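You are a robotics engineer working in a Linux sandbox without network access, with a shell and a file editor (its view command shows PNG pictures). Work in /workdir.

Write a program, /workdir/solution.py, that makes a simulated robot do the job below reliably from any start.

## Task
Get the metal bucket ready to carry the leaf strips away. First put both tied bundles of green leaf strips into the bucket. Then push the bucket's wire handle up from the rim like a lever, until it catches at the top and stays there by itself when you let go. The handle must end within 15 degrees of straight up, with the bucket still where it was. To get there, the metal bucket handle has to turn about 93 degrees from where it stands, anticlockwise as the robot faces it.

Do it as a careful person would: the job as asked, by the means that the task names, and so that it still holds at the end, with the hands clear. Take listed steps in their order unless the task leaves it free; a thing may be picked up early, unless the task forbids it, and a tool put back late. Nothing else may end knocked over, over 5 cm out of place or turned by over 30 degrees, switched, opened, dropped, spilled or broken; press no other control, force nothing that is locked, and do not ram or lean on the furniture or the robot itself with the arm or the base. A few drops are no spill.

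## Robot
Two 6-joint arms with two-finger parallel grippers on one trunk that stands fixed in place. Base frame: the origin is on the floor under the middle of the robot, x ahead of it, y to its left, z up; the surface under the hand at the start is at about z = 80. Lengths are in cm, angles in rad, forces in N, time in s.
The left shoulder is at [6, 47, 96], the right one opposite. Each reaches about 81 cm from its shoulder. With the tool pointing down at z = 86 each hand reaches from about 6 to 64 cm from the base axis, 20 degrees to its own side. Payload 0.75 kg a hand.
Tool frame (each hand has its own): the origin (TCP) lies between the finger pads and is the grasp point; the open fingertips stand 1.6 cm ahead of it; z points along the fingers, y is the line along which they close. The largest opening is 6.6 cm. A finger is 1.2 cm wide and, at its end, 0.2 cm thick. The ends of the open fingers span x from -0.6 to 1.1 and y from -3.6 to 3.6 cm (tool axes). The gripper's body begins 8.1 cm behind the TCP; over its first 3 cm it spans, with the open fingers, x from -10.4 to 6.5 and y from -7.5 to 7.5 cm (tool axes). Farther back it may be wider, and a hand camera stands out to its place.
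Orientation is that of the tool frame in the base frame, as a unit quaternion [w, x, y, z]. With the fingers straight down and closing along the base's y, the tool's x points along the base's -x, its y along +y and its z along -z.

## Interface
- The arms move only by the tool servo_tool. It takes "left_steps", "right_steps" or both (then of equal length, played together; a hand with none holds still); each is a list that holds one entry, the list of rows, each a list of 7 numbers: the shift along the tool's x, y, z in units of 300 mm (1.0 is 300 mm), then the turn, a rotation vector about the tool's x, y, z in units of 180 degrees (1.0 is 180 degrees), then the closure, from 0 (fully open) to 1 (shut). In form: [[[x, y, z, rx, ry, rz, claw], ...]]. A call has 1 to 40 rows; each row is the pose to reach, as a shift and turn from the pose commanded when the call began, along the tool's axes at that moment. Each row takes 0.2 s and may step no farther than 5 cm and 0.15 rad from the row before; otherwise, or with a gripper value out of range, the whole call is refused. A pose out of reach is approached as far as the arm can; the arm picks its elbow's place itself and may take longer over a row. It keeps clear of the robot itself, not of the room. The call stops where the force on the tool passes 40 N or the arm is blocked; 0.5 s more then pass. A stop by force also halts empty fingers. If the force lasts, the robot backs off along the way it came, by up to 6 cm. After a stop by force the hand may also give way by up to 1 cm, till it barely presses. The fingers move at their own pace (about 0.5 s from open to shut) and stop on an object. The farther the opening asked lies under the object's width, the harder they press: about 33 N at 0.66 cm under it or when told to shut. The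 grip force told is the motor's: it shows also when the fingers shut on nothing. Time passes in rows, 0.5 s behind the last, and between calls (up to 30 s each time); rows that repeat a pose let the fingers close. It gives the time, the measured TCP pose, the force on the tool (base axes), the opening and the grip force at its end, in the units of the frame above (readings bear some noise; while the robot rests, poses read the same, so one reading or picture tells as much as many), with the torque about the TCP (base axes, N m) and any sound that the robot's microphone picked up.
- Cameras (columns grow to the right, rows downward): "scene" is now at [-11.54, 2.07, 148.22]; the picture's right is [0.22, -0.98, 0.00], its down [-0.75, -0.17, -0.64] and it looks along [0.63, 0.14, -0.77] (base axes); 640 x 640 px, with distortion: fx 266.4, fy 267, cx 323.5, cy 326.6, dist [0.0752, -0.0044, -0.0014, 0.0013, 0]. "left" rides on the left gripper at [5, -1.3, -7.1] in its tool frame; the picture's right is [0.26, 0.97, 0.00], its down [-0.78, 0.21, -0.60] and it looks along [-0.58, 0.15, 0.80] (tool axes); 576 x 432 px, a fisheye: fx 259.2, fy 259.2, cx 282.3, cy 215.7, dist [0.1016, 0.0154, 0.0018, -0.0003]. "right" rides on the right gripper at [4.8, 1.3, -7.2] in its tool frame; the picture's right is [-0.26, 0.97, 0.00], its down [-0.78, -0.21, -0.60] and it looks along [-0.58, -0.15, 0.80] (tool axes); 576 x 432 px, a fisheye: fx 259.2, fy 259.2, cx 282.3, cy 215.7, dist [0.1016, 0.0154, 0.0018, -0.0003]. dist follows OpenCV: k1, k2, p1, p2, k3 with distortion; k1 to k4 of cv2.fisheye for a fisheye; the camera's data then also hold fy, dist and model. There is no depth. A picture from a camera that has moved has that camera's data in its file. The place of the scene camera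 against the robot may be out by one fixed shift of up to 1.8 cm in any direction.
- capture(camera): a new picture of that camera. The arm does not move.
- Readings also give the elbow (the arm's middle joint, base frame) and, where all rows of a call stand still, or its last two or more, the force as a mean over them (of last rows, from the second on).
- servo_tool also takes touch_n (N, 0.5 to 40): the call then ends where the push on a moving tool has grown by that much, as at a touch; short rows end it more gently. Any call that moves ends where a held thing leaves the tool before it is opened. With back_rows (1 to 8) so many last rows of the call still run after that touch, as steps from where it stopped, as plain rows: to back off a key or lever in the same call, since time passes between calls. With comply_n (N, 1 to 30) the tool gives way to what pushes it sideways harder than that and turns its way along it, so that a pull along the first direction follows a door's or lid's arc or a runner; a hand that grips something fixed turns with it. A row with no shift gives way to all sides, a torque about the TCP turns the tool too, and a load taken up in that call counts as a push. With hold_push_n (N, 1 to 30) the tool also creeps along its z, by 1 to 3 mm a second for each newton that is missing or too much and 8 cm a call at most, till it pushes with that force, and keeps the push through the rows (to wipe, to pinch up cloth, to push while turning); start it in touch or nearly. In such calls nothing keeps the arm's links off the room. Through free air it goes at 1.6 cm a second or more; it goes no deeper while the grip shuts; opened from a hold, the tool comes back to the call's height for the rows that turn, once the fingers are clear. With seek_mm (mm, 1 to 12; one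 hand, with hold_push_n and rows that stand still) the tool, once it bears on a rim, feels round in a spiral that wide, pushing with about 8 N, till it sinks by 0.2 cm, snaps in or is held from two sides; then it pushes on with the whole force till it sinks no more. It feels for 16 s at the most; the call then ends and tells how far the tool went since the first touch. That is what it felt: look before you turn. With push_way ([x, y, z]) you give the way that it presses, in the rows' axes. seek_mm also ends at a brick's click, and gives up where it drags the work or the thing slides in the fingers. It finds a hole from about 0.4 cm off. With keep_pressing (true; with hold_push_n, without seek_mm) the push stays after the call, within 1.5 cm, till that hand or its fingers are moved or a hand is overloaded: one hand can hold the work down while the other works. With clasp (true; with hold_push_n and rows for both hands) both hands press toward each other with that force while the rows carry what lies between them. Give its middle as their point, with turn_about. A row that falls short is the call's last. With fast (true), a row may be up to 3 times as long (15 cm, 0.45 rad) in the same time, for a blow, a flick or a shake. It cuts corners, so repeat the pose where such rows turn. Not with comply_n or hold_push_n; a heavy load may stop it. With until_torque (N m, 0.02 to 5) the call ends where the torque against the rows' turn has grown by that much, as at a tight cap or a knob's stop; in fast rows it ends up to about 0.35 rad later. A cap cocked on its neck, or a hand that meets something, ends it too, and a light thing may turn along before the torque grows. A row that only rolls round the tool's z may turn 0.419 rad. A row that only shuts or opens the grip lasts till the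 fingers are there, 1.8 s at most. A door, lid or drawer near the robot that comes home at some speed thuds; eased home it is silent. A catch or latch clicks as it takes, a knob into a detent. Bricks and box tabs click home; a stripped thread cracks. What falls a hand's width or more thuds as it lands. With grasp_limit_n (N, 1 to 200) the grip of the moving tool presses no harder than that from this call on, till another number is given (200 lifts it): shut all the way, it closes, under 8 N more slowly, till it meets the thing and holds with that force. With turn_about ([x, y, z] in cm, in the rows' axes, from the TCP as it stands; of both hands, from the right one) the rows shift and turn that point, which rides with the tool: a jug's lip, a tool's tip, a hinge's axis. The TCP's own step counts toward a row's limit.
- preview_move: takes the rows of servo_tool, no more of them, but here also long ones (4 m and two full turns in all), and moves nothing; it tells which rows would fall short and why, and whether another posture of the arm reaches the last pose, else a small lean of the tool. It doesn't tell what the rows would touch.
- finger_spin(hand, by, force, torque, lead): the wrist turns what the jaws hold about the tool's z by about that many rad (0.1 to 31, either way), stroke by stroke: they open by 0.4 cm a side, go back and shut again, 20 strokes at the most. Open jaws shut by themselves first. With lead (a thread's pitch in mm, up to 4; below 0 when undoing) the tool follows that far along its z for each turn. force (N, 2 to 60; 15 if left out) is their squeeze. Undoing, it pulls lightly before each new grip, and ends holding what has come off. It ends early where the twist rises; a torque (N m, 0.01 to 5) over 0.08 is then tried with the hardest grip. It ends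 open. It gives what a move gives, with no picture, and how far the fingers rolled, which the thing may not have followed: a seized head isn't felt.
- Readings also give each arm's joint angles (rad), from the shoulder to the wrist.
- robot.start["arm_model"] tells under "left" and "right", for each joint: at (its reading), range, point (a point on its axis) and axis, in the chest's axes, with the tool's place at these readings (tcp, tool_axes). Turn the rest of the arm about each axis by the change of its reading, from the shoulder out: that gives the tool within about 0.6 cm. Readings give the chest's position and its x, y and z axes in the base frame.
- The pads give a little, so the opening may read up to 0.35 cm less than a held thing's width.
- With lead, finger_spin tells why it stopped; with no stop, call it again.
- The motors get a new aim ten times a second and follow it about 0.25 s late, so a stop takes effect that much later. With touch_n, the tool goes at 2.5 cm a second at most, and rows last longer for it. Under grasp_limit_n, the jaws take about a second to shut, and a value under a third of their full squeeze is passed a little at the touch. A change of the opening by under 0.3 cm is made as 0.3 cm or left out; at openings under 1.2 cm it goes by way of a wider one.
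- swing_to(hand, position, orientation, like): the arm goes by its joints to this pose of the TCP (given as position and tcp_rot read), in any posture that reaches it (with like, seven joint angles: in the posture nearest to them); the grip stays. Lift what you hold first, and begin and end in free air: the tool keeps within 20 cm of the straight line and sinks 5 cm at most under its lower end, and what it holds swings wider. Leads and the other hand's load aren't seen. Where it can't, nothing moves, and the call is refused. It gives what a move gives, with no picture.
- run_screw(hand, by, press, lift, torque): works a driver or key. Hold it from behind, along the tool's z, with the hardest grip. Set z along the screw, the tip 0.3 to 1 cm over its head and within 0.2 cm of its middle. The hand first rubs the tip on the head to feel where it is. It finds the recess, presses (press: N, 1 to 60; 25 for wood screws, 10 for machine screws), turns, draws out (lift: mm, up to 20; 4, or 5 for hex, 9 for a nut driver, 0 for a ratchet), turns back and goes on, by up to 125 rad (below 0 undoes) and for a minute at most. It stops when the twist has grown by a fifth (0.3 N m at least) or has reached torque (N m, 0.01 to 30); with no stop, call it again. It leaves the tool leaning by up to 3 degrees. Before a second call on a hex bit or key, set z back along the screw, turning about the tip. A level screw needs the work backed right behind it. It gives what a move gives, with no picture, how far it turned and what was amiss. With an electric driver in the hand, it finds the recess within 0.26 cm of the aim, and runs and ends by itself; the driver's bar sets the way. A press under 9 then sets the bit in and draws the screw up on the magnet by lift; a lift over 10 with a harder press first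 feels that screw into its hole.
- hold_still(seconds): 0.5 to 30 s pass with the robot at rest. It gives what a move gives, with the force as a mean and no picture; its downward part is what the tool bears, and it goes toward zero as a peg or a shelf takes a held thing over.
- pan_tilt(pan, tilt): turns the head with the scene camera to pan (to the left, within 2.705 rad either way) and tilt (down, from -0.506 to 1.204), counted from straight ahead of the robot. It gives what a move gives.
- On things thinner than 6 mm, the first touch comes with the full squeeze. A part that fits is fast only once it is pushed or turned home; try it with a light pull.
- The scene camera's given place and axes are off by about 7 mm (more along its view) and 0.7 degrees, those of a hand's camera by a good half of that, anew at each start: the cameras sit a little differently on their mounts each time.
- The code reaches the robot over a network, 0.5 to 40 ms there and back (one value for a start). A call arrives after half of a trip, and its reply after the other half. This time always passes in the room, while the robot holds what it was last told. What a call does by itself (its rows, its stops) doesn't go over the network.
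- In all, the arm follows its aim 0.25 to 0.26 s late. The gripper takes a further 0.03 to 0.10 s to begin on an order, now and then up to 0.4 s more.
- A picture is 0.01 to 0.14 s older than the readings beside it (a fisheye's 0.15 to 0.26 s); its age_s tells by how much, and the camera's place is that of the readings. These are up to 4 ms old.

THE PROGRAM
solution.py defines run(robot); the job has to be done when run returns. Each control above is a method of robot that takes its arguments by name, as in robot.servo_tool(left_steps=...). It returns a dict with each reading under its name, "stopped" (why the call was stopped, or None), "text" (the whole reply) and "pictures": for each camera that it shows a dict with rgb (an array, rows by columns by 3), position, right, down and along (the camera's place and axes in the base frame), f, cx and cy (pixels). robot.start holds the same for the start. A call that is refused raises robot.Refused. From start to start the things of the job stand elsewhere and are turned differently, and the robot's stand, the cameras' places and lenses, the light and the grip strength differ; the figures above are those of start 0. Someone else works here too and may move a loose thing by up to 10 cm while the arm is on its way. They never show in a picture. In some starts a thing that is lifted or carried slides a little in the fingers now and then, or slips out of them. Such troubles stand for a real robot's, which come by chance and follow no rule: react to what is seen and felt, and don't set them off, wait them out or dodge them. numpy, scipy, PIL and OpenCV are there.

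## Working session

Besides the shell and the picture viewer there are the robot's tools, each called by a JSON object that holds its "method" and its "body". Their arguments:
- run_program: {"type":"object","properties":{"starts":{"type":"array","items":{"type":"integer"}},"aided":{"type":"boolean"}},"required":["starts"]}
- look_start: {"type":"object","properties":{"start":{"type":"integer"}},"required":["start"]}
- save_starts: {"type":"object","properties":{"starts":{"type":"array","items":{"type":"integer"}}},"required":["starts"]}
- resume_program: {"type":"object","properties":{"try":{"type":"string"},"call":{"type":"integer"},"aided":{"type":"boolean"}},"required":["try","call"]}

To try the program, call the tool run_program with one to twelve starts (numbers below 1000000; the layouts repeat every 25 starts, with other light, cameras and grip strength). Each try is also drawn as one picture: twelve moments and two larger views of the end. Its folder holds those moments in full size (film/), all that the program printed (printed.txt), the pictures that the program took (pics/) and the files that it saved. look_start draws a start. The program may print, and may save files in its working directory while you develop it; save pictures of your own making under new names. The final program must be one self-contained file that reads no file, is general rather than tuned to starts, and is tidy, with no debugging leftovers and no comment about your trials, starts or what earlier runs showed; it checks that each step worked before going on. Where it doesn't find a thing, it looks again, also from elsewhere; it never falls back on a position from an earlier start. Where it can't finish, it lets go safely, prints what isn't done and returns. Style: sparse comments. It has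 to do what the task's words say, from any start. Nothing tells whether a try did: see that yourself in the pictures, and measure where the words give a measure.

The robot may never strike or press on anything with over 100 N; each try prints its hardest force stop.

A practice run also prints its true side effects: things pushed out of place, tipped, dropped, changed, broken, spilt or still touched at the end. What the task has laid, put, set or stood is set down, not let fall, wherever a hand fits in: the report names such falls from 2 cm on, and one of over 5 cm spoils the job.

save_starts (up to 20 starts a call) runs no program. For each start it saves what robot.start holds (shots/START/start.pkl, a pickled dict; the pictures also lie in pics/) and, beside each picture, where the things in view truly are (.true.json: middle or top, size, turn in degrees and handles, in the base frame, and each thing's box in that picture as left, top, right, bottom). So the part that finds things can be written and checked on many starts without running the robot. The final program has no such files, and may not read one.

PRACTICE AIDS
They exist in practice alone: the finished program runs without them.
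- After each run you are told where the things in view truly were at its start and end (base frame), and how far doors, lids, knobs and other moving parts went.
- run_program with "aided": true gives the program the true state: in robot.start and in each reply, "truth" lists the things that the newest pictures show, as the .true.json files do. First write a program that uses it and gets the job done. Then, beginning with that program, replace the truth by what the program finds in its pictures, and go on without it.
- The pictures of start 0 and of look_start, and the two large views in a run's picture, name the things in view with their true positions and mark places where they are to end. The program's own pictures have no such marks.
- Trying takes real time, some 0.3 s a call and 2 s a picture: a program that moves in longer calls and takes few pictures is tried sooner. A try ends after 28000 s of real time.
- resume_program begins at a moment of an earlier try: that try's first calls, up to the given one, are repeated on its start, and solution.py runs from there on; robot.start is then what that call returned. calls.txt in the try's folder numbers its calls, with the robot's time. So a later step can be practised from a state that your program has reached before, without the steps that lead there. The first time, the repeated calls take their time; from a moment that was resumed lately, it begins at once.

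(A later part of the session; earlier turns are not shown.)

```bash
cd /workdir && wc -l src/*.py && cat src/a_geo.py src/b_vision.py
```

```text
  175 src/a_geo.py
  176 src/b_vision.py
  106 src/b_vision_old.py
  105 src/c_find.py
  263 src/d_arm.py
  415 src/e_task.py
    5 src/h_only.py
   76 src/x_exp.py
   36 src/y_exp.py
   33 src/z_dev.py
 1390 total
"""Lay two leaf bundles in the bucket, then push the bucket's wire handle upright.

Lengths are in cm and angles in rad. A pose is (position, 3x3 axes) in the base frame.
"""
import itertools

import cv2
import numpy as np
from scipy import ndimage
from scipy.optimize import least_squares
from scipy.spatial.transform import Rotation

DEG = np.pi / 180
UP = np.array([0.0, 0.0, 1.0])

BENCH_Z = 80.0
BUNDLE = np.array([16.0, 3.6, 2.6])
LEAFY = np.array([0.99, 0.92, 0.95])
FLOOR_Z, FOOT_R = BENCH_Z + 0.4, 10.0
RIM_Z, RIM_R, LIP = BENCH_Z + 26.0, 13.8, 0.3
HINGE_Z, HANDLE_R, WIRE = BENCH_Z + 24.0, 14.6, 0.25
HANDLE_REST = 93 * DEG

SHOULDER = {"left": np.array([6.0, 47.0, 96.0]), "right": np.array([6.0, -47.0, 96.0])}
JOINT_SIGN = {"left": np.array([-1, 1, 1, -1, 1, -1]), "right": np.ones(6)}
UPPER_ARM, FOREARM, HAND = np.array([5.955, 0.0, 30.0]), 30.0, 19.97
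# Narrower than the joints' ranges: a straight elbow or wrist is singular.
JOINT_LOW = np.array([-2.6, -1.6, 0.42, -2.9, 0.3, -2.95])
JOINT_HIGH = np.array([2.6, 1.17, 2.85, 2.9, 2.12, 2.95])
FULL_OPEN, TIP, FINGER_TOP, FINGER_SLOPE = 6.6, 1.6, 0.85, 0.21
DECK_X, DECK_Z, MOUNT_R, MOUNT_Z = 18.0, 84.0, 8.0, 102.0

GRIP_FORCE, RELEASE_OPENING = 30, 5.4
END_GRASP, GRASP_RISE, HOVER = 6.0, 0.85, 7.0


# ---------------------------------------------------------------- geometry

def turn(axis, angle):
    """Rotation matrices about the x, y or z axis (0, 1, 2), for any array of angles."""
    angle = np.asarray(angle, float)
    i, j = (axis + 1) % 3, (axis + 2) % 3
    m = np.zeros(angle.shape + (3, 3))
    m[..., axis, axis] = 1
    m[..., i, i] = m[..., j, j] = np.cos(angle)
    m[..., j, i] = np.sin(angle)
    m[..., i, j] = -m[..., j, i]
    return m


def from_vec(vector):
    return Rotation.from_rotvec(vector).as_matrix()


def to_vec(matrix):
    return Rotation.from_matrix(matrix).as_rotvec()


def norm(v):
    return np.linalg.norm(v, axis=-1)


def dot(a, b):
    return (a * b).sum(-1)


def unit(v):
    return v / norm(v)[..., None]


def heading(angle):
    return turn(2, angle)[..., 0]


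def bearing(v):
    return np.arctan2(v[..., 1], v[..., 0])


def grid(*axes):
    return [a.ravel() for a in np.meshgrid(*axes, indexing="ij")]


def placed(pose, points):
    return pose[0][..., None, :] + points @ np.swapaxes(pose[1], -1, -2)


def joined(outer, inner):
    return outer[0] + dot(outer[1], inner[0][..., None, :]), outer[1] @ inner[1]


def tool_axes(azimuth, pitch, roll=0.0):
    """The fingers point down, then swing up by pitch toward the azimuth."""
    return turn(2, azimuth) @ turn(1, np.pi - pitch) @ turn(2, roll)


def links(side, q):
    q = np.moveaxis(q, -1, 0)
    upper = turn(2, q[0]) @ turn(1, q[1])
    fore = upper @ turn(1, q[2])
    rolled = fore @ turn(2, q[3])
    bent = rolled @ turn(1, q[4])
    tool = bent @ turn(2, q[5])
    wrist = SHOULDER[side] + upper @ UPPER_ARM + FOREARM * fore[..., 2]
    return {"fore": (wrist, fore), "rolled": (wrist, rolled), "bent": (wrist, bent),
            "tool": (wrist + HAND * tool[..., 2], tool)}


def joints(side, p, axes):
    wrist = p - HAND * axes[..., 2] - SHOULDER[side]
    upper, crook = norm(UPPER_ARM), np.arctan2(UPPER_ARM[0], UPPER_ARM[2])
    cos = (norm(wrist) ** 2 - upper ** 2 - FOREARM ** 2) / (2 * upper * FOREARM)
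    bend = np.arccos(np.clip(cos, -1, 0.986))
    lean = (np.arctan2(norm(wrist[..., :2]), wrist[..., 2])
            - np.arctan2(FOREARM * np.sin(bend), upper + FOREARM * cos))
    m = np.swapaxes(turn(2, bearing(wrist)) @ turn(1, lean + bend), -1, -2) @ axes
    return np.stack([bearing(wrist), lean - crook, bend + crook, bearing(m[..., 2]),
                     np.arccos(np.clip(m[..., 2, 2], -1, 1)),
                     np.arctan2(m[..., 2, 1], -m[..., 2, 0])], -1)


def joint_room(q):
    return np.minimum(q - JOINT_LOW, JOINT_HIGH - q).min(-1)


def box_edges(*spans):
    ticks = [np.linspace(a, b, int(np.ceil((b - a) / 2.5)) + 1) for a, b in spans]
    points = np.array(list(itertools.product(*ticks)))
    return points[sum(np.isin(points[:, i], spans[i]) for i in range(3)) >= 2]


LINK_SHAPES = {
    "fore": box_edges((-1.5, 1.5), (-1.5, 1.5), (-25, -10)),
    "rolled": np.vstack([box_edges((-1.9, 1.9), (-2.7, 2.7), (-5, 1.5)),
                         box_edges((-1.9, 1.9), (-4.8, 1.7), (-10, -5))]),
    "bent": box_edges((-3.6, 3.6), (-2.8, 2.8), (2, 6)),
    "tool": np.vstack([box_edges((-3.2, 2.8), (-7.5, 7.5), (-10.1, -8.1)),
                       box_edges((-10.4, -6.4), (-2.2, 2.2), (-13.4, -9.4)),
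                       box_edges((4.5, 6.5), (-2.3, 2.3), (-8.4, -6.4))]),
}
BUNDLE_SHAPE = box_edges(*[(-s / 2, s / 2) for s in BUNDLE])
NOTHING = np.zeros((0, 3))


def finger_shape(opening):
    back, rim, outer, side = grid(np.linspace(0, 1, 4), [-1, 1], [0, 1], [-1, 1])
    return np.c_[0.25 - 0.4 * back + rim * (0.7 + 2.2 * back),
                 side * (opening / 2 + outer * (0.3 + 2.8 * back)), TIP - 6.8 * back]


def ring(radius, z, count=90):
    return radius * heading(np.linspace(0, 2 * np.pi, count, endpoint=False)) + z * UP


def handle_arc(along):
    """Points of the upright handle, from the hinge's middle; along is 0 at its crown."""
    return HANDLE_R * turn(1, along)[..., 2]


def lying_pose(bundle):
    """The pose of a bundle on the bench, from its x, y and heading."""
    return bundle * [1, 1, 0] + (BENCH_Z + BUNDLE[2] / 2) * UP, turn(2, bundle[..., 2])


def held_pose(hold):
    """A bundle's pose in the tool. A hold is the TCP's x and z in the bundle and the tool's tilt."""
    axes = turn(1, np.pi - hold[..., 2])
    return -hold[..., :1] * axes[..., 0] - hold[..., 1:2] * axes[..., 2], axes


def grasp_pose(bundle, hold, lean=0.0):
    """A hand that leans sideways stays higher, as one of its fingers dips."""
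    middle, axes = lying_pose(bundle)
    offset, in_tool = held_pose(hold)
    tool = axes @ turn(0, lean) @ np.swapaxes(in_tool, -1, -2)
    return middle - dot(tool, offset[..., None, :]) + 2.5 * abs(tool[..., 1]) * UP, tool


# ---------------------------------------------------------------- pictures

GREEN, GREY, LIGHT = np.eye(3)


def sample(image, pixels):
    flat = pixels.reshape(-1, 2).astype(np.float32)
    padded = np.pad(flat, ((0, -len(flat) % 256), (0, 0))).reshape(-1, 256, 2)
    values = cv2.remap(image, padded, None, cv2.INTER_LINEAR).reshape((-1,) + image.shape[2:])
    return values[:len(flat)].reshape(pixels.shape[:-1] + image.shape[2:])


def breed(tries, scores, rng, count):
    """The best tries, best first, and new ones scattered as these are."""
    elite = tries[np.argsort(-scores)[:count // 8]]
    a, b, c = elite[rng.integers(len(elite), size=(3, count))]
    return np.vstack([elite, a + 0.7 * (b - c)])


class View:
    """A picture with its camera, and maps of how green, grey and light it is beside the bench."""

    def __init__(self, picture, wood=None):
        self.lens = picture
        self.eye = np.array(picture["position"], float)
        self.axes = Rotation.from_matrix(
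            np.array([picture[k] for k in ("right", "down", "along")]).T).as_matrix()
        rgb = cv2.GaussianBlur(np.asarray(picture["rgb"], np.float32), (0, 0), 0.8)
        r, g, b = np.moveaxis(np.log(rgb + 10), -1, 0)
        self.shown = (rgb.max(-1) > 6).astype(np.float32)
        self.wood = self.bench_tint(g - r, b - g) if wood is None else wood
        u, v = g - r - self.wood[0], b - g - self.wood[1]
        self.maps = np.dstack([np.clip(np.minimum(2.4 * u - 1.7 * v, 4.5 * u), 0, 1),
                               np.clip(2.0 * u + 2.7 * v, 0, 1),
                               np.log(rgb.mean(-1) + 40)]).astype(np.float32)

    def bench_tint(self, u, v):
        pixels = self.project(np.stack(grid(range(32, 50), range(-60, 61), BENCH_Z), -1))
        pixels = pixels[sample(self.shown, pixels) > 0.5]
        u, v = sample(u, pixels), sample(v, pixels)
        brown = u < np.percentile(u, 15) + 0.06
        return np.median(u[brown]), np.median(v[brown])

    def project(self, points):
        x, y, z = np.moveaxis((points - self.eye) @ self.axes, -1, 0)
        lens = self.lens
        k = lens.get("dist", np.zeros(5))
        if lens.get("model") == "fisheye":
            r = np.hypot(x, y) + 1e-9
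            t = np.arctan2(r, z)
            scale = t * np.polyval([k[3], k[2], k[1], k[0], 1], t * t) / r
            x, y = x * scale, y * scale
        else:
            z = np.maximum(z, 0.4 * np.hypot(x, y))
            x, y = x / z, y / z
            r = x * x + y * y
            scale = np.polyval([k[4], k[1], k[0], 1], r)
            x, y = (x * scale + 2 * k[2] * x * y + k[3] * (r + 2 * x * x),
                    y * scale + 2 * k[3] * x * y + k[2] * (r + 2 * y * y))
        return np.stack([lens["f"] * x + lens["cx"], lens.get("fy", lens["f"]) * y + lens["cy"]], -1)

    def cover(self, points, margin=2):
        """Leave out what a convex body with these points hides."""
        hull = cv2.convexHull(np.rint(self.project(points)).astype(np.int32))
        cv2.fillConvexPoly(self.shown, hull, 0)
        cv2.polylines(self.shown, [hull], True, 0, 2 * margin)

    def outline_at(self, outline_from, pose):
        """A model's outline as seen from here: points, outward normals in the picture, mixes."""
        points, tangents, outward, mixes = np.moveaxis(
            outline_from((self.eye - pose[0]) @ pose[1]), 1, 0)
        pixels, ahead, beside = (self.project(placed(pose, points + 0.02 * step))
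                                 for step in (0, tangents, outward))
        normals = unit(ahead - pixels)[:, ::-1] * [-1, 1]
        return points, normals * np.sign(dot(normals, beside - pixels))[:, None], mixes

    def contrast(self, pixels, normals, mixes, width):
        falls = []
        for step in (width * normals, 0.4 * width * normals):
            inner, outer = pixels - step, pixels + step
            fall = dot(sample(self.maps, inner) - sample(self.maps, outer), mixes).clip(-0.8, 0.8)
            falls.append(fall * sample(self.shown, inner) * sample(self.shown, outer))
        return np.mean(falls, (0, -1))

    def fit(self, outline_from, pose_of, mean, spread, widest, finest=3):
        """Find a model's parameters near mean, by its outline's contrast from coarse to fine.

        Returns them with the share of the visible outline that lies on an edge.
        """
        mean, spread = np.broadcast_arrays(np.asarray(mean, float), np.asarray(spread, float))
        rng = np.random.default_rng(0)
        best, tries = mean, mean + 1.3 * spread * rng.normal(size=(2000, len(mean)))
        for width in np.geomspace(widest, finest, 8):
            points, normals, mixes = self.outline_at(outline_from, pose_of(best))
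            scores = self.contrast(self.project(placed(pose_of(tries), points)), normals, mixes, width)
            tries = breed(tries, scores - 0.003 * norm((tries - mean) / spread) ** 2, rng, 500)
            best = tries[0]
        for reach in (finest + 2, finest, finest):
            best, share = self.snap(outline_from, pose_of, best, mean, spread, reach)
        return best, share

    def snap(self, outline_from, pose_of, x, mean, spread, reach):
        points, normals, mixes = self.outline_at(outline_from, pose_of(x))
        pixels = self.project(placed(pose_of(x), points))
        offsets = np.arange(-reach - 2, reach + 2.1, 0.5)
        probes = pixels[:, None] + offsets[:, None] * normals[:, None]
        values = dot(sample(self.maps, probes), mixes[:, None])
        shown = sample(self.shown, probes).min(1) > 0.99
        fall = sum(values[:, k:k - 8] - np.roll(values, k, 1)[:, 8:] for k in range(3)) / 3
        offsets = offsets[4:-4]
        nearest = offsets[(fall * (1 - 0.4 * (offsets / reach) ** 2)).argmax(1)]
        found = shown & (fall.max(1) > 0.15) & (abs(nearest) < reach)
        if found.sum() < 10:
            return x, 0.0
        targets = (pixels + nearest[:, None] * normals)[found]
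        points, normals = points[found], normals[found]

        def misses(y):
            return dot(self.project(placed(pose_of(y), points)) - targets, normals)

        def residuals(y):
            miss = misses(y)
            return np.r_[miss / np.sqrt(1 + abs(miss) / (0.2 * reach)) / 3, (y - mean) / spread]

        x = least_squares(residuals, x, x_scale=spread, max_nfev=15).x
        self.debug = (points, normals, targets, pose_of(x))  # DEV
        return x, (abs(misses(x)) < 0.6 * reach).sum() / shown.sum()


# An outline holds, for each of its points: the point, the tangent, the outward direction
# and the mix of maps that falls in that direction.

def edge(points, tangents, outward, mix):
    return np.stack(np.broadcast_arrays(points, tangents, outward, mix), 1)


def straight(a, b, count, outward, mix):
    return edge(a + (b - a) * np.linspace(0.1, 0.9, count)[:, None], unit(b - a), outward, mix)


def finger_outline(opening):
    corners = np.array([[1.42, 1.5, -3], [0.79, 0.27, 0], [0.79, 0, 0], [-0.15, 0, 0], [-1.26, 0.3, -3]])
    sides = [(0, 15, [1, 0, 0]), (2, 8, [0, 0, 1]), (3, 15, [-1, 0, 0])]
    fingers = [(corners + [0, opening / 2, TIP]) * [1, sign, 1] for sign in (1, -1)]
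    return np.vstack([straight(c[i], c[i + 1], count, outward, GREY - LIGHT)
                      for c in fingers for i, count, outward in sides])


def bundle_outline(eye):
    half, parts = np.diag(BUNDLE / 2), []
    for k, a, b in itertools.product(range(3), (1, -1), (1, -1)):
        faces = np.array([a * half[k - 1], b * half[k - 2]])
        if np.prod(dot(eye - faces, faces)) < 0:
            middle = faces.sum(0)
            parts.append(straight(middle - half[k], middle + half[k], int(BUNDLE[k] + 5),
                                  middle, GREEN))
    return np.vstack(parts)


def lip_outline(eye):
    """The near lip is bright against the inside, the far lip grey against the room."""
    radial = ring(1, 0)
    near = (radial @ eye > RIM_R)[:, None]
    return edge((RIM_R - LIP * near) * radial + RIM_Z * UP, np.cross(UP, radial), radial,
                np.where(near, -LIGHT, GREY))


def wire_outline(eye, angle):
    along, axes = np.linspace(-70, 70, 41) * DEG, turn(0, angle)
    points = placed((HINGE_Z * UP, axes), handle_arc(along))
    tangents = unit(handle_arc(along + np.pi / 2)) @ axes.T
    side = unit(np.cross(points - eye, tangents))
    return np.vstack([edge(points + WIRE * s, tangents, s, 0.5 * (GREY + LIGHT))
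                      for s in (side, -side)])
```

```bash
cd /workdir && cat src/c_find.py src/d_arm.py
```

```text
# ---------------------------------------------------------------- finding things

CELL = 0.5
CELLS = np.stack(np.meshgrid(np.arange(10, 85, CELL), np.arange(-45, 95, CELL), indexing="ij"), -1)


def from_above(view, z):
    """The view's green, grey and light maps and what it shows, on the level z."""
    pixels = view.project(np.dstack([CELLS, np.full(CELLS.shape[:2], z)]))
    return *np.moveaxis(sample(view.maps, pixels), -1, 0), sample(view.shown, pixels)


def find_bucket(view):
    """The bucket's x and y and how much higher than the bench it seems to stand, or None."""
    _, grey, _, shown = from_above(view, RIM_Z)
    x, y = np.mgrid[-36:37, -36:37] * CELL
    r = np.hypot(x, y)
    inner, outer = (r < RIM_R - 0.5) & (r > RIM_R - 5), (r > RIM_R + 0.5) & (r < RIM_R + 4) & (x > -6)
    score = cv2.filter2D(grey * shown, -1, inner / inner.sum() - outer / outer.sum())
    if score.max() < 0.3:
        return None
    guess = np.r_[CELLS.reshape(-1, 2)[score.argmax()], 0]
    place, share = view.fit(lip_outline, lambda x: (x, np.eye(3)), guess, [2.5, 2, 1], 8)
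    view.info = (score.max(), share)  # DEV
    return place if share > 0.65 else None


def find_bundles(view, allowed):
    """x, y and heading of the bundles lying in the allowed cells, the clearest first."""
    green, grey, _, shown = from_above(view, BENCH_Z + 0.7 * BUNDLE[2])
    offsets = np.stack(np.mgrid[-24:25, -24:25] * CELL, -1)
    yaws, scores = np.arange(-90, 90, 7.5) * DEG, []
    for yaw in yaws:
        out = (abs(offsets @ turn(2, yaw)[:2, :2]) - BUNDLE[:2] / 2).max(-1)
        inner, outer = (m / m.sum() for m in (out < -0.2, (out > 1.2) & (out < 3)))
        seen = [cv2.filter2D(shown, -1, m) for m in (inner, outer)]
        scores.append(cv2.filter2D(green * shown, -1, inner) / np.maximum(seen[0], 0.6)
                      - cv2.filter2D((green + grey).clip(0, 1) * shown, -1, outer) / np.maximum(seen[1], 0.3)
                      + 0.1 * (seen[0] - 1))
    score, which = np.max(scores, 0) * allowed, np.argmax(scores, 0)
    bundles = []
    view.info = []  # DEV
    while score.max() > 0.53:
        cell = np.unravel_index(score.argmax(), score.shape)
        view.info.append(score.max())  # DEV
        bundles.append(np.r_[CELLS[cell], yaws[which[cell]]])
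        local = abs((CELLS - CELLS[cell]) @ turn(2, bundles[-1][2])[:2, :2])
        score[(local[..., 0] < 13) & (local[..., 1] < 3.4)] = 0
    return bundles


def find_hold(view, tool, before, green_behind):
    """The hold whose silhouette covers the green best; the bundle may have swung to any tilt."""
    def silhouettes(holds):
        for pixels in view.project(placed(joined(tool, held_pose(holds)), BUNDLE_SHAPE * LEAFY)):
            hull = cv2.convexHull((pixels * 16 / 3).astype(np.int32))
            yield cv2.fillConvexPoly(np.zeros(gain.shape, np.uint8), hull, 1, shift=4) > 0

    gain = (((view.maps[..., 0] - 0.35) * 5).clip(-1, 1) * view.shown)[::3, ::3].copy()
    if green_behind:
        gain = np.minimum(gain, next(silhouettes(before[None])))
    rng, spread = np.random.default_rng(0), np.array([1.2, 0.5, 15 * DEG])
    tries = before + spread * rng.normal(size=(1200, 3))
    tries[300:, 2] += rng.uniform(-90 * DEG, 150 * DEG, 900)
    for _ in range(6):
        scores = [gain[mask].sum() for mask in silhouettes(tries)]
        tries = breed(tries, scores - 25 * np.log1p(((tries - before) / spread) ** 2).sum(1), rng, 240)
    return tries[0]


def find_clutter(view, centre, bundles):
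    """For each cell, how far it lies outside what else stands on the bench."""
    green, grey, _, shown = from_above(view, BENCH_Z)
    taken = ((green + grey) * shown > 0.55) & (CELLS[..., 0] > centre[0] - FOOT_R)
    for bundle in bundles:
        local = abs((CELLS - bundle[:2]) @ turn(2, bundle[2])[:2, :2])
        taken &= (local > BUNDLE[:2] / 2 + 3).any(-1)
    taken = ndimage.binary_opening(taken, iterations=3)
    taken = ndimage.binary_fill_holes(ndimage.binary_closing(taken, iterations=6))
    taken[-1] = True
    outside, inside = (ndimage.distance_transform_edt(m) for m in (~taken, taken))
    return (CELL * (outside - inside)).astype(np.float32)


def find_handle(view, centre):
    """The handle's angle from upright, toward the right; its wire shows as a light, grey line."""
    def lines(angles, yaws, along):
        pose = centre + HINGE_Z * UP, turn(2, yaws) @ turn(0, angles)
        pixels, ahead = (view.project(placed(pose, handle_arc(along + d))) for d in (0, 0.01))
        side = 3 * unit(ahead - pixels)[..., ::-1] * [-1, 1]
        left, middle, right = (sample(view.maps, pixels + k * side) @ (0.5 * GREY + LIGHT)
                               for k in (-1, 0, 1))
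        return (middle - np.maximum(left, right)).clip(0, 0.3).mean(-1)

    angles, yaws = grid(np.arange(-65, 65.1, 0.5) * DEG, np.arange(-20, 20.1, 1) * DEG)
    raised = lines(angles, yaws, np.linspace(-70, 40, 45) * DEG)
    sides, rests = grid([1, -1], HANDLE_REST + np.arange(-3, 5, 0.5) * DEG)
    lying = lines(sides * rests, 0.0, np.linspace(-80, -10, 30) * DEG)
    view.info = [raised.max(), angles[raised.argmax()] / DEG, yaws[raised.argmax()] / DEG]  # DEV
    view.info += [lying[sides > 0].max(), lying[sides < 0].max()]  # DEV
    if lying.max() > max(0.05, 0.6 * raised.max()):
        return sides[lying.argmax()] * HANDLE_REST
    return angles[raised.argmax()] if raised.max() > 0.085 else None


# ---------------------------------------------------------------- the room and the arms

class Trouble(Exception):
    pass


def crowding(gap):
    return np.exp(2 - gap) + 1e3 * (gap < 0.5)


class Room:
    """What the scene camera shows of the bench."""

    def __init__(self, robot):
        self.robot = robot
        self.wood = View(robot.start["pictures"]["scene"]).wood
        self.centre = self.clutter = None
        self.bundles, self.handle = [], HANDLE_REST

    def look(self, first_head=None):
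        """A new picture, set level with the bench by the bucket that it shows."""
        for head in (first_head, None, (0.0, 0.8), (0.4, 0.8), (-0.4, 0.8)):
            if head:
                self.robot.pan_tilt(pan=head[0], tilt=head[1])
            view = View(self.robot.capture(camera="scene")["pictures"]["scene"], self.wood)
            place = find_bucket(view)
            if place is not None:
                self.centre = place * [1, 1, 0]
                view.eye -= place[2] * UP
                note("scene", place, view.info)  # DEV
                return view
        raise Trouble("the bucket is not in sight")

    def survey(self):
        view = self.look()
        self.bundles = self.bundles_in(view)
        self.clutter = find_clutter(view, self.centre, self.bundles)

    def bundles_in(self, view, allowed=True):
        if (self.centre + RIM_Z * UP - view.eye) @ view.axes[:, 2] > RIM_R:
            view.cover(self.centre + np.vstack([ring(FOOT_R, BENCH_Z), ring(RIM_R, RIM_Z)]))
        return find_bundles(view, allowed & (norm(CELLS - SHOULDER["left"][:2]) < 68))

    def bucket_gap(self, points):
        r = norm((points - self.centre)[..., :2]) - FOOT_R
        z = points[..., 2] - BENCH_Z
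        dr, dz = RIM_R - 0.4 - FOOT_R, RIM_Z - 0.4 - BENCH_Z
        t = np.clip((r * dr + z * dz) / (dr * dr + dz * dz), 0, 1)
        return np.hypot(r - t * dr, z - t * dz).min(-1) - 0.4

    def gap(self, points):
        """How near these points come to anything but the bare bench."""
        x, z = points[..., 0], points[..., 2]
        cells = (points[..., :2].clip(CELLS[0, 0], CELLS[-1, -1]) - CELLS[0, 0]) / CELL
        away = sample(self.clutter, cells[..., ::-1])
        local = (points - self.centre - HINGE_Z * UP) @ turn(0, self.handle)
        # A tray's lip overhangs its foot, and its plants stand farther in.
        blocks = [(away - 2, z - BENCH_Z - 5.5), (away + 2, z - BENCH_Z - 13),
                  (x - DECK_X, z - DECK_Z),
                  (abs(norm(local[..., ::2]) - HANDLE_R), abs(local[..., 1]), -local[..., 2])]
        blocks += [(norm(points[..., :2] - s[:2]) - MOUNT_R, z - MOUNT_Z) for s in SHOULDER.values()]
        for middle, axes in map(lying_pose, self.bundles):
            blocks.append(np.moveaxis(abs((points - middle) @ axes) - BUNDLE / 2, -1, 0))
        gaps = [np.sqrt(sum(d.clip(0) ** 2 for d in block).min(-1)) for block in blocks]
        return np.min(gaps + [self.bucket_gap(points)], 0)


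class Arm:
    """One arm. Its hand truly lies offset and skew from where it is read; pictures tell how."""

    def __init__(self, robot, room, side):
        self.robot, self.room, self.side = robot, room, side
        self.reading = robot.start
        self.aim = self.read_pose()
        self.home = self.posture()
        self.claw = 0.0
        self.offset, self.skew, self.mount = np.zeros(3), np.eye(3), np.zeros(3)
        self.way = np.zeros(6, int)
        self.lead = np.array([[0, -1.4, 0, 0, 0, 0], [0, 0.2, 0.4, 0, 0, 0]]) * DEG
        self.wood = View(robot.start["pictures"][side]).wood
        self.find_fingers(View(robot.start["pictures"][side]))

    def read_pose(self):
        quaternion = np.roll(self.reading[self.side + "_tcp_rot"], -1)
        return np.array(self.reading[self.side + "_position"]), Rotation.from_quat(quaternion).as_matrix()

    def pose(self):
        p, axes = self.read_pose()
        return p + self.offset, axes @ self.skew

    def posture(self):
        return joints(self.side, *self.read_pose())

    def solve(self, p, axes):
        return joints(self.side, p - self.offset, axes @ self.skew.T)

    def pose_at(self, q):
        p, axes = links(self.side, q)["tool"]
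        return p + self.offset, axes @ self.skew

    def opening(self):
        return self.reading[self.side + "_width"]

    def holds(self):
        return self.claw == 1 and 1.5 < self.opening() < 4.8

    def presses(self):
        return self.reading[self.side + "_force"][2] > 18

    def body(self, q):
        frames = links(self.side, joints(self.side, self.pose_at(q)[0] - self.offset, self.pose_at(q)[1]))
        return self.offset + np.concatenate([placed(frames[k], s) for k, s in LINK_SHAPES.items()], -2)

    def whole(self, q, load=NOTHING, opening=FULL_OPEN):
        front = placed(self.pose_at(q), np.vstack([finger_shape(opening), load]))
        return np.concatenate([self.body(q), front], -2)

    def clearance(self, q, load=NOTHING):
        points = self.whole(q, load)
        gap = np.minimum(self.room.gap(points), points[..., 2].min(-1) - BENCH_Z)
        if len(load):
            dangling = self.pose_at(q)[0][..., None, :] - np.outer(range(0, 15, 2), UP)
            gap = np.minimum(gap, self.room.bucket_gap(dangling))
        return np.where(joint_room(q) > -0.05, gap, 0)

    def find_fingers(self, view):
        """Learn from the fingers' outline how the camera sits on its mount."""
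        p, axes = self.read_pose()
        outline = finger_outline(self.opening())
        shift, share = view.fit(lambda eye: outline, lambda x: (p - x @ axes.T, axes),
                                np.zeros(3), 0.45, 10)
        note(self.side, "mount", shift, share)  # DEV
        if share > 0.6:
            self.mount = shift

    def look(self):
        view = View(self.robot.capture(camera=self.side)["pictures"][self.side], self.wood)
        p, axes = self.read_pose()
        view.eye, view.axes = joined(self.pose(), ((view.eye - p) @ axes + self.mount, axes.T @ view.axes))
        fingers = placed(self.pose(), finger_shape(self.opening()))
        view.cover(fingers[0::2])
        view.cover(fingers[1::2])
        return view

    def align(self, outline_from):
        """Correct the hand's pose by where its camera sees the bucket."""
        view, tcp = self.look(), self.pose()[0]

        def pose_of(x):
            back = from_vec(-x[..., 3:])
            return tcp + dot(back, (self.room.centre - tcp - x[..., :3])[..., None, :]), back

        x, share = view.fit(outline_from, pose_of, np.zeros(6), [1.3, 1.3, 0.8] + [2.5 * DEG] * 3, 24)
        note(self.side, "align", x[:3], x[3:] / DEG, share, view=view)  # DEV
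        if share < 0.5:
            return False
        axes = self.read_pose()[1]
        self.offset = self.offset + x[:3]
        self.skew = axes.T @ from_vec(x[3:]) @ axes @ self.skew
        return True

    def play(self, positions, axes, **options):
        for first in range(0, len(positions), 40):
            p, m = positions[first:first + 40], axes[first:first + 40]
            rows = np.c_[(p - self.aim[0]) @ self.aim[1] / 30, to_vec(self.aim[1].T @ m) / np.pi,
                         np.full(len(p), self.claw)]
            try:
                self.reading = self.robot.servo_tool(**{self.side + "_steps": [rows.tolist()]}, **options)
            except self.robot.Refused as refusal:
                raise Trouble(refusal)
            if self.reading["stopped"] or "out of reach" in self.reading["text"]:
                self.aim = self.read_pose()
                raise Trouble(self.reading["stopped"] or "a pose was out of reach")
            self.aim = p[-1], m[-1]

    def grip(self, claw):
        self.claw = claw
        self.play(np.array([self.aim[0]] * 2), np.array([self.aim[1]] * 2), grasp_limit_n=GRIP_FORCE)

    def follow(self, postures, pace=2.4, learn=True):
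        """Go through these postures, leading each joint by what it has been trailing that way."""
        path = np.vstack([self.posture(), postures])
        fine = np.vstack([path[:1]] + [np.linspace(a, b, 21)[1:] for a, b in zip(path, path[1:])])
        p, axes = links(self.side, fine)["tool"]
        turns = norm(to_vec(np.swapaxes(axes[:-1], 1, 2) @ axes[1:]))
        efforts = [norm(np.diff(p, axis=0)) / pace, turns / 0.1, abs(np.diff(fine, axis=0)).max(1) / 0.15]
        done = np.r_[0, np.cumsum(np.max(efforts, 0) + 1e-9)]
        speeds = np.r_[0.5, np.ones(int(done[-1])), 0.6, 0.3]
        times = np.cumsum(speeds) / speeds.sum() * done[-1]
        rows = np.stack([np.interp(times, done, joint) for joint in fine.T], -1)
        aim = joints(self.side, *self.aim)
        aims = []
        for before, row in zip(np.vstack([path[0], rows]), rows):
            self.way = np.where(abs(row - before) > 5e-4, row > before, self.way)
            goal = row + self.lead[self.way, range(6)]
            p, axes = links(self.side, np.array([aim, goal]))["tool"]
            parts = int(max(norm(p[1] - p[0]) / 4.5, norm(to_vec(axes[0].T @ axes[1])) / 0.135)) + 1
            aims.extend(np.linspace(aim, goal, parts + 1)[1:])
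            aim = goal
        self.play(*links(self.side, np.array(aims))["tool"])
        trace(self, path[-1])  # DEV
        if learn and not self.presses():
            self.lead[self.way, range(6)] += 0.8 * (path[-1] - self.posture()).clip(-DEG, DEG)
            self.lead = self.lead.clip(-3.5 * DEG, 3.5 * DEG)

    def slide(self, p, axes, pace=2.4, within=None):
        """Go straight to a pose, then close in on it till the readings are within that much."""
        start, shares = self.pose(), np.linspace(0, 1, 6)[1:, None]
        self.follow(self.solve(start[0] + shares * (p - start[0]),
                               from_vec(shares * to_vec(axes @ start[1].T)) @ start[1]), pace)
        for _ in range(3 if within else 0):
            if (abs(self.pose()[0] - p) < within).all() or self.presses():
                break
            self.follow(self.solve(p, axes))

    def place(self, q, point):
        return placed(self.pose_at(q), point[None])[..., 0, :]

    def bend(self, q, point, wanted):
        """Postures near q that bring a point of the tool to the wanted places."""
        for _ in range(4):
            now = self.place(q, point)
            slopes = (self.place(q[..., None, :] + 0.01 * np.eye(6), point) - now[..., None, :]) / 0.01
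            pull = np.linalg.solve(np.swapaxes(slopes, -1, -2) @ slopes + 60 * np.eye(3),
                                   (wanted - now)[..., None])
            q = (q + (slopes @ pull)[..., 0]).clip(JOINT_LOW, JOINT_HIGH)
        return q

    def route(self, goal, load=NOTHING):
        """Postures up to the goal, in an arc that keeps a load over the bench."""
        start, middle = self.posture(), load.sum(0) / max(len(load), 1)
        ends = self.place(np.array([start, goal]), middle)
        t = np.linspace(0, 1, 26)[:, None]
        bulges = 6.75 * t * (1 - t) * np.c_[1 - t, t]
        rng = np.random.default_rng(0)
        for count, spread in ((1, 0.0), (120, 0.7), (400, 1.2)):
            noise = spread * rng.uniform(0.3, 1.3, (count, 1, 1)) * rng.normal(size=(count, 2, 9))
            paths = self.bend(np.linspace(start, goal, 26) + bulges @ noise[..., 3:] * 0.2 * (1 + abs(goal - start)),
                              middle, np.linspace(*ends, 26) + bulges @ (noise[..., :3] + spread * UP) * [4, 8, 7])
            paths[:, 0], paths[:, -1] = start, goal
            gaps = np.array([self.clearance(q, load) for q in np.swapaxes(paths, 0, 1)]).T
            places = self.place(paths, middle)
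            needed = np.minimum(gaps[0, 0] + 0.15 * norm(places - ends[0]),
                                gaps[0, -1] + 0.15 * norm(places - ends[1])).clip(0, 4.5) - 0.5
            lack = (needed - gaps).clip(0).max(1)
            stray = (abs(places[..., 0] - ends[:, 0].mean()) - np.ptp(ends[:, 0]) / 2).max(1)
            best = (norm(np.diff(paths, axis=1)).sum(1) + 0.15 * stray + 5 * lack).argmin()
            if lack[best] < 0.2:
                break
        note(self.side, "travel", count, "lack", lack[best], "gap", gaps[best].min())  # DEV
        if lack[best] > 2 or gaps[0, -1] < 0.3:
            raise Trouble("there is no clear way for the arm")
        return paths[best, 1:]

    def travel(self, goal, load=NOTHING):
        self.follow(self.route(goal, load))

    def park(self):
        if norm(self.posture() - self.home) > 0.2:
            self.claw = 0.0
            self.travel(self.home)
```

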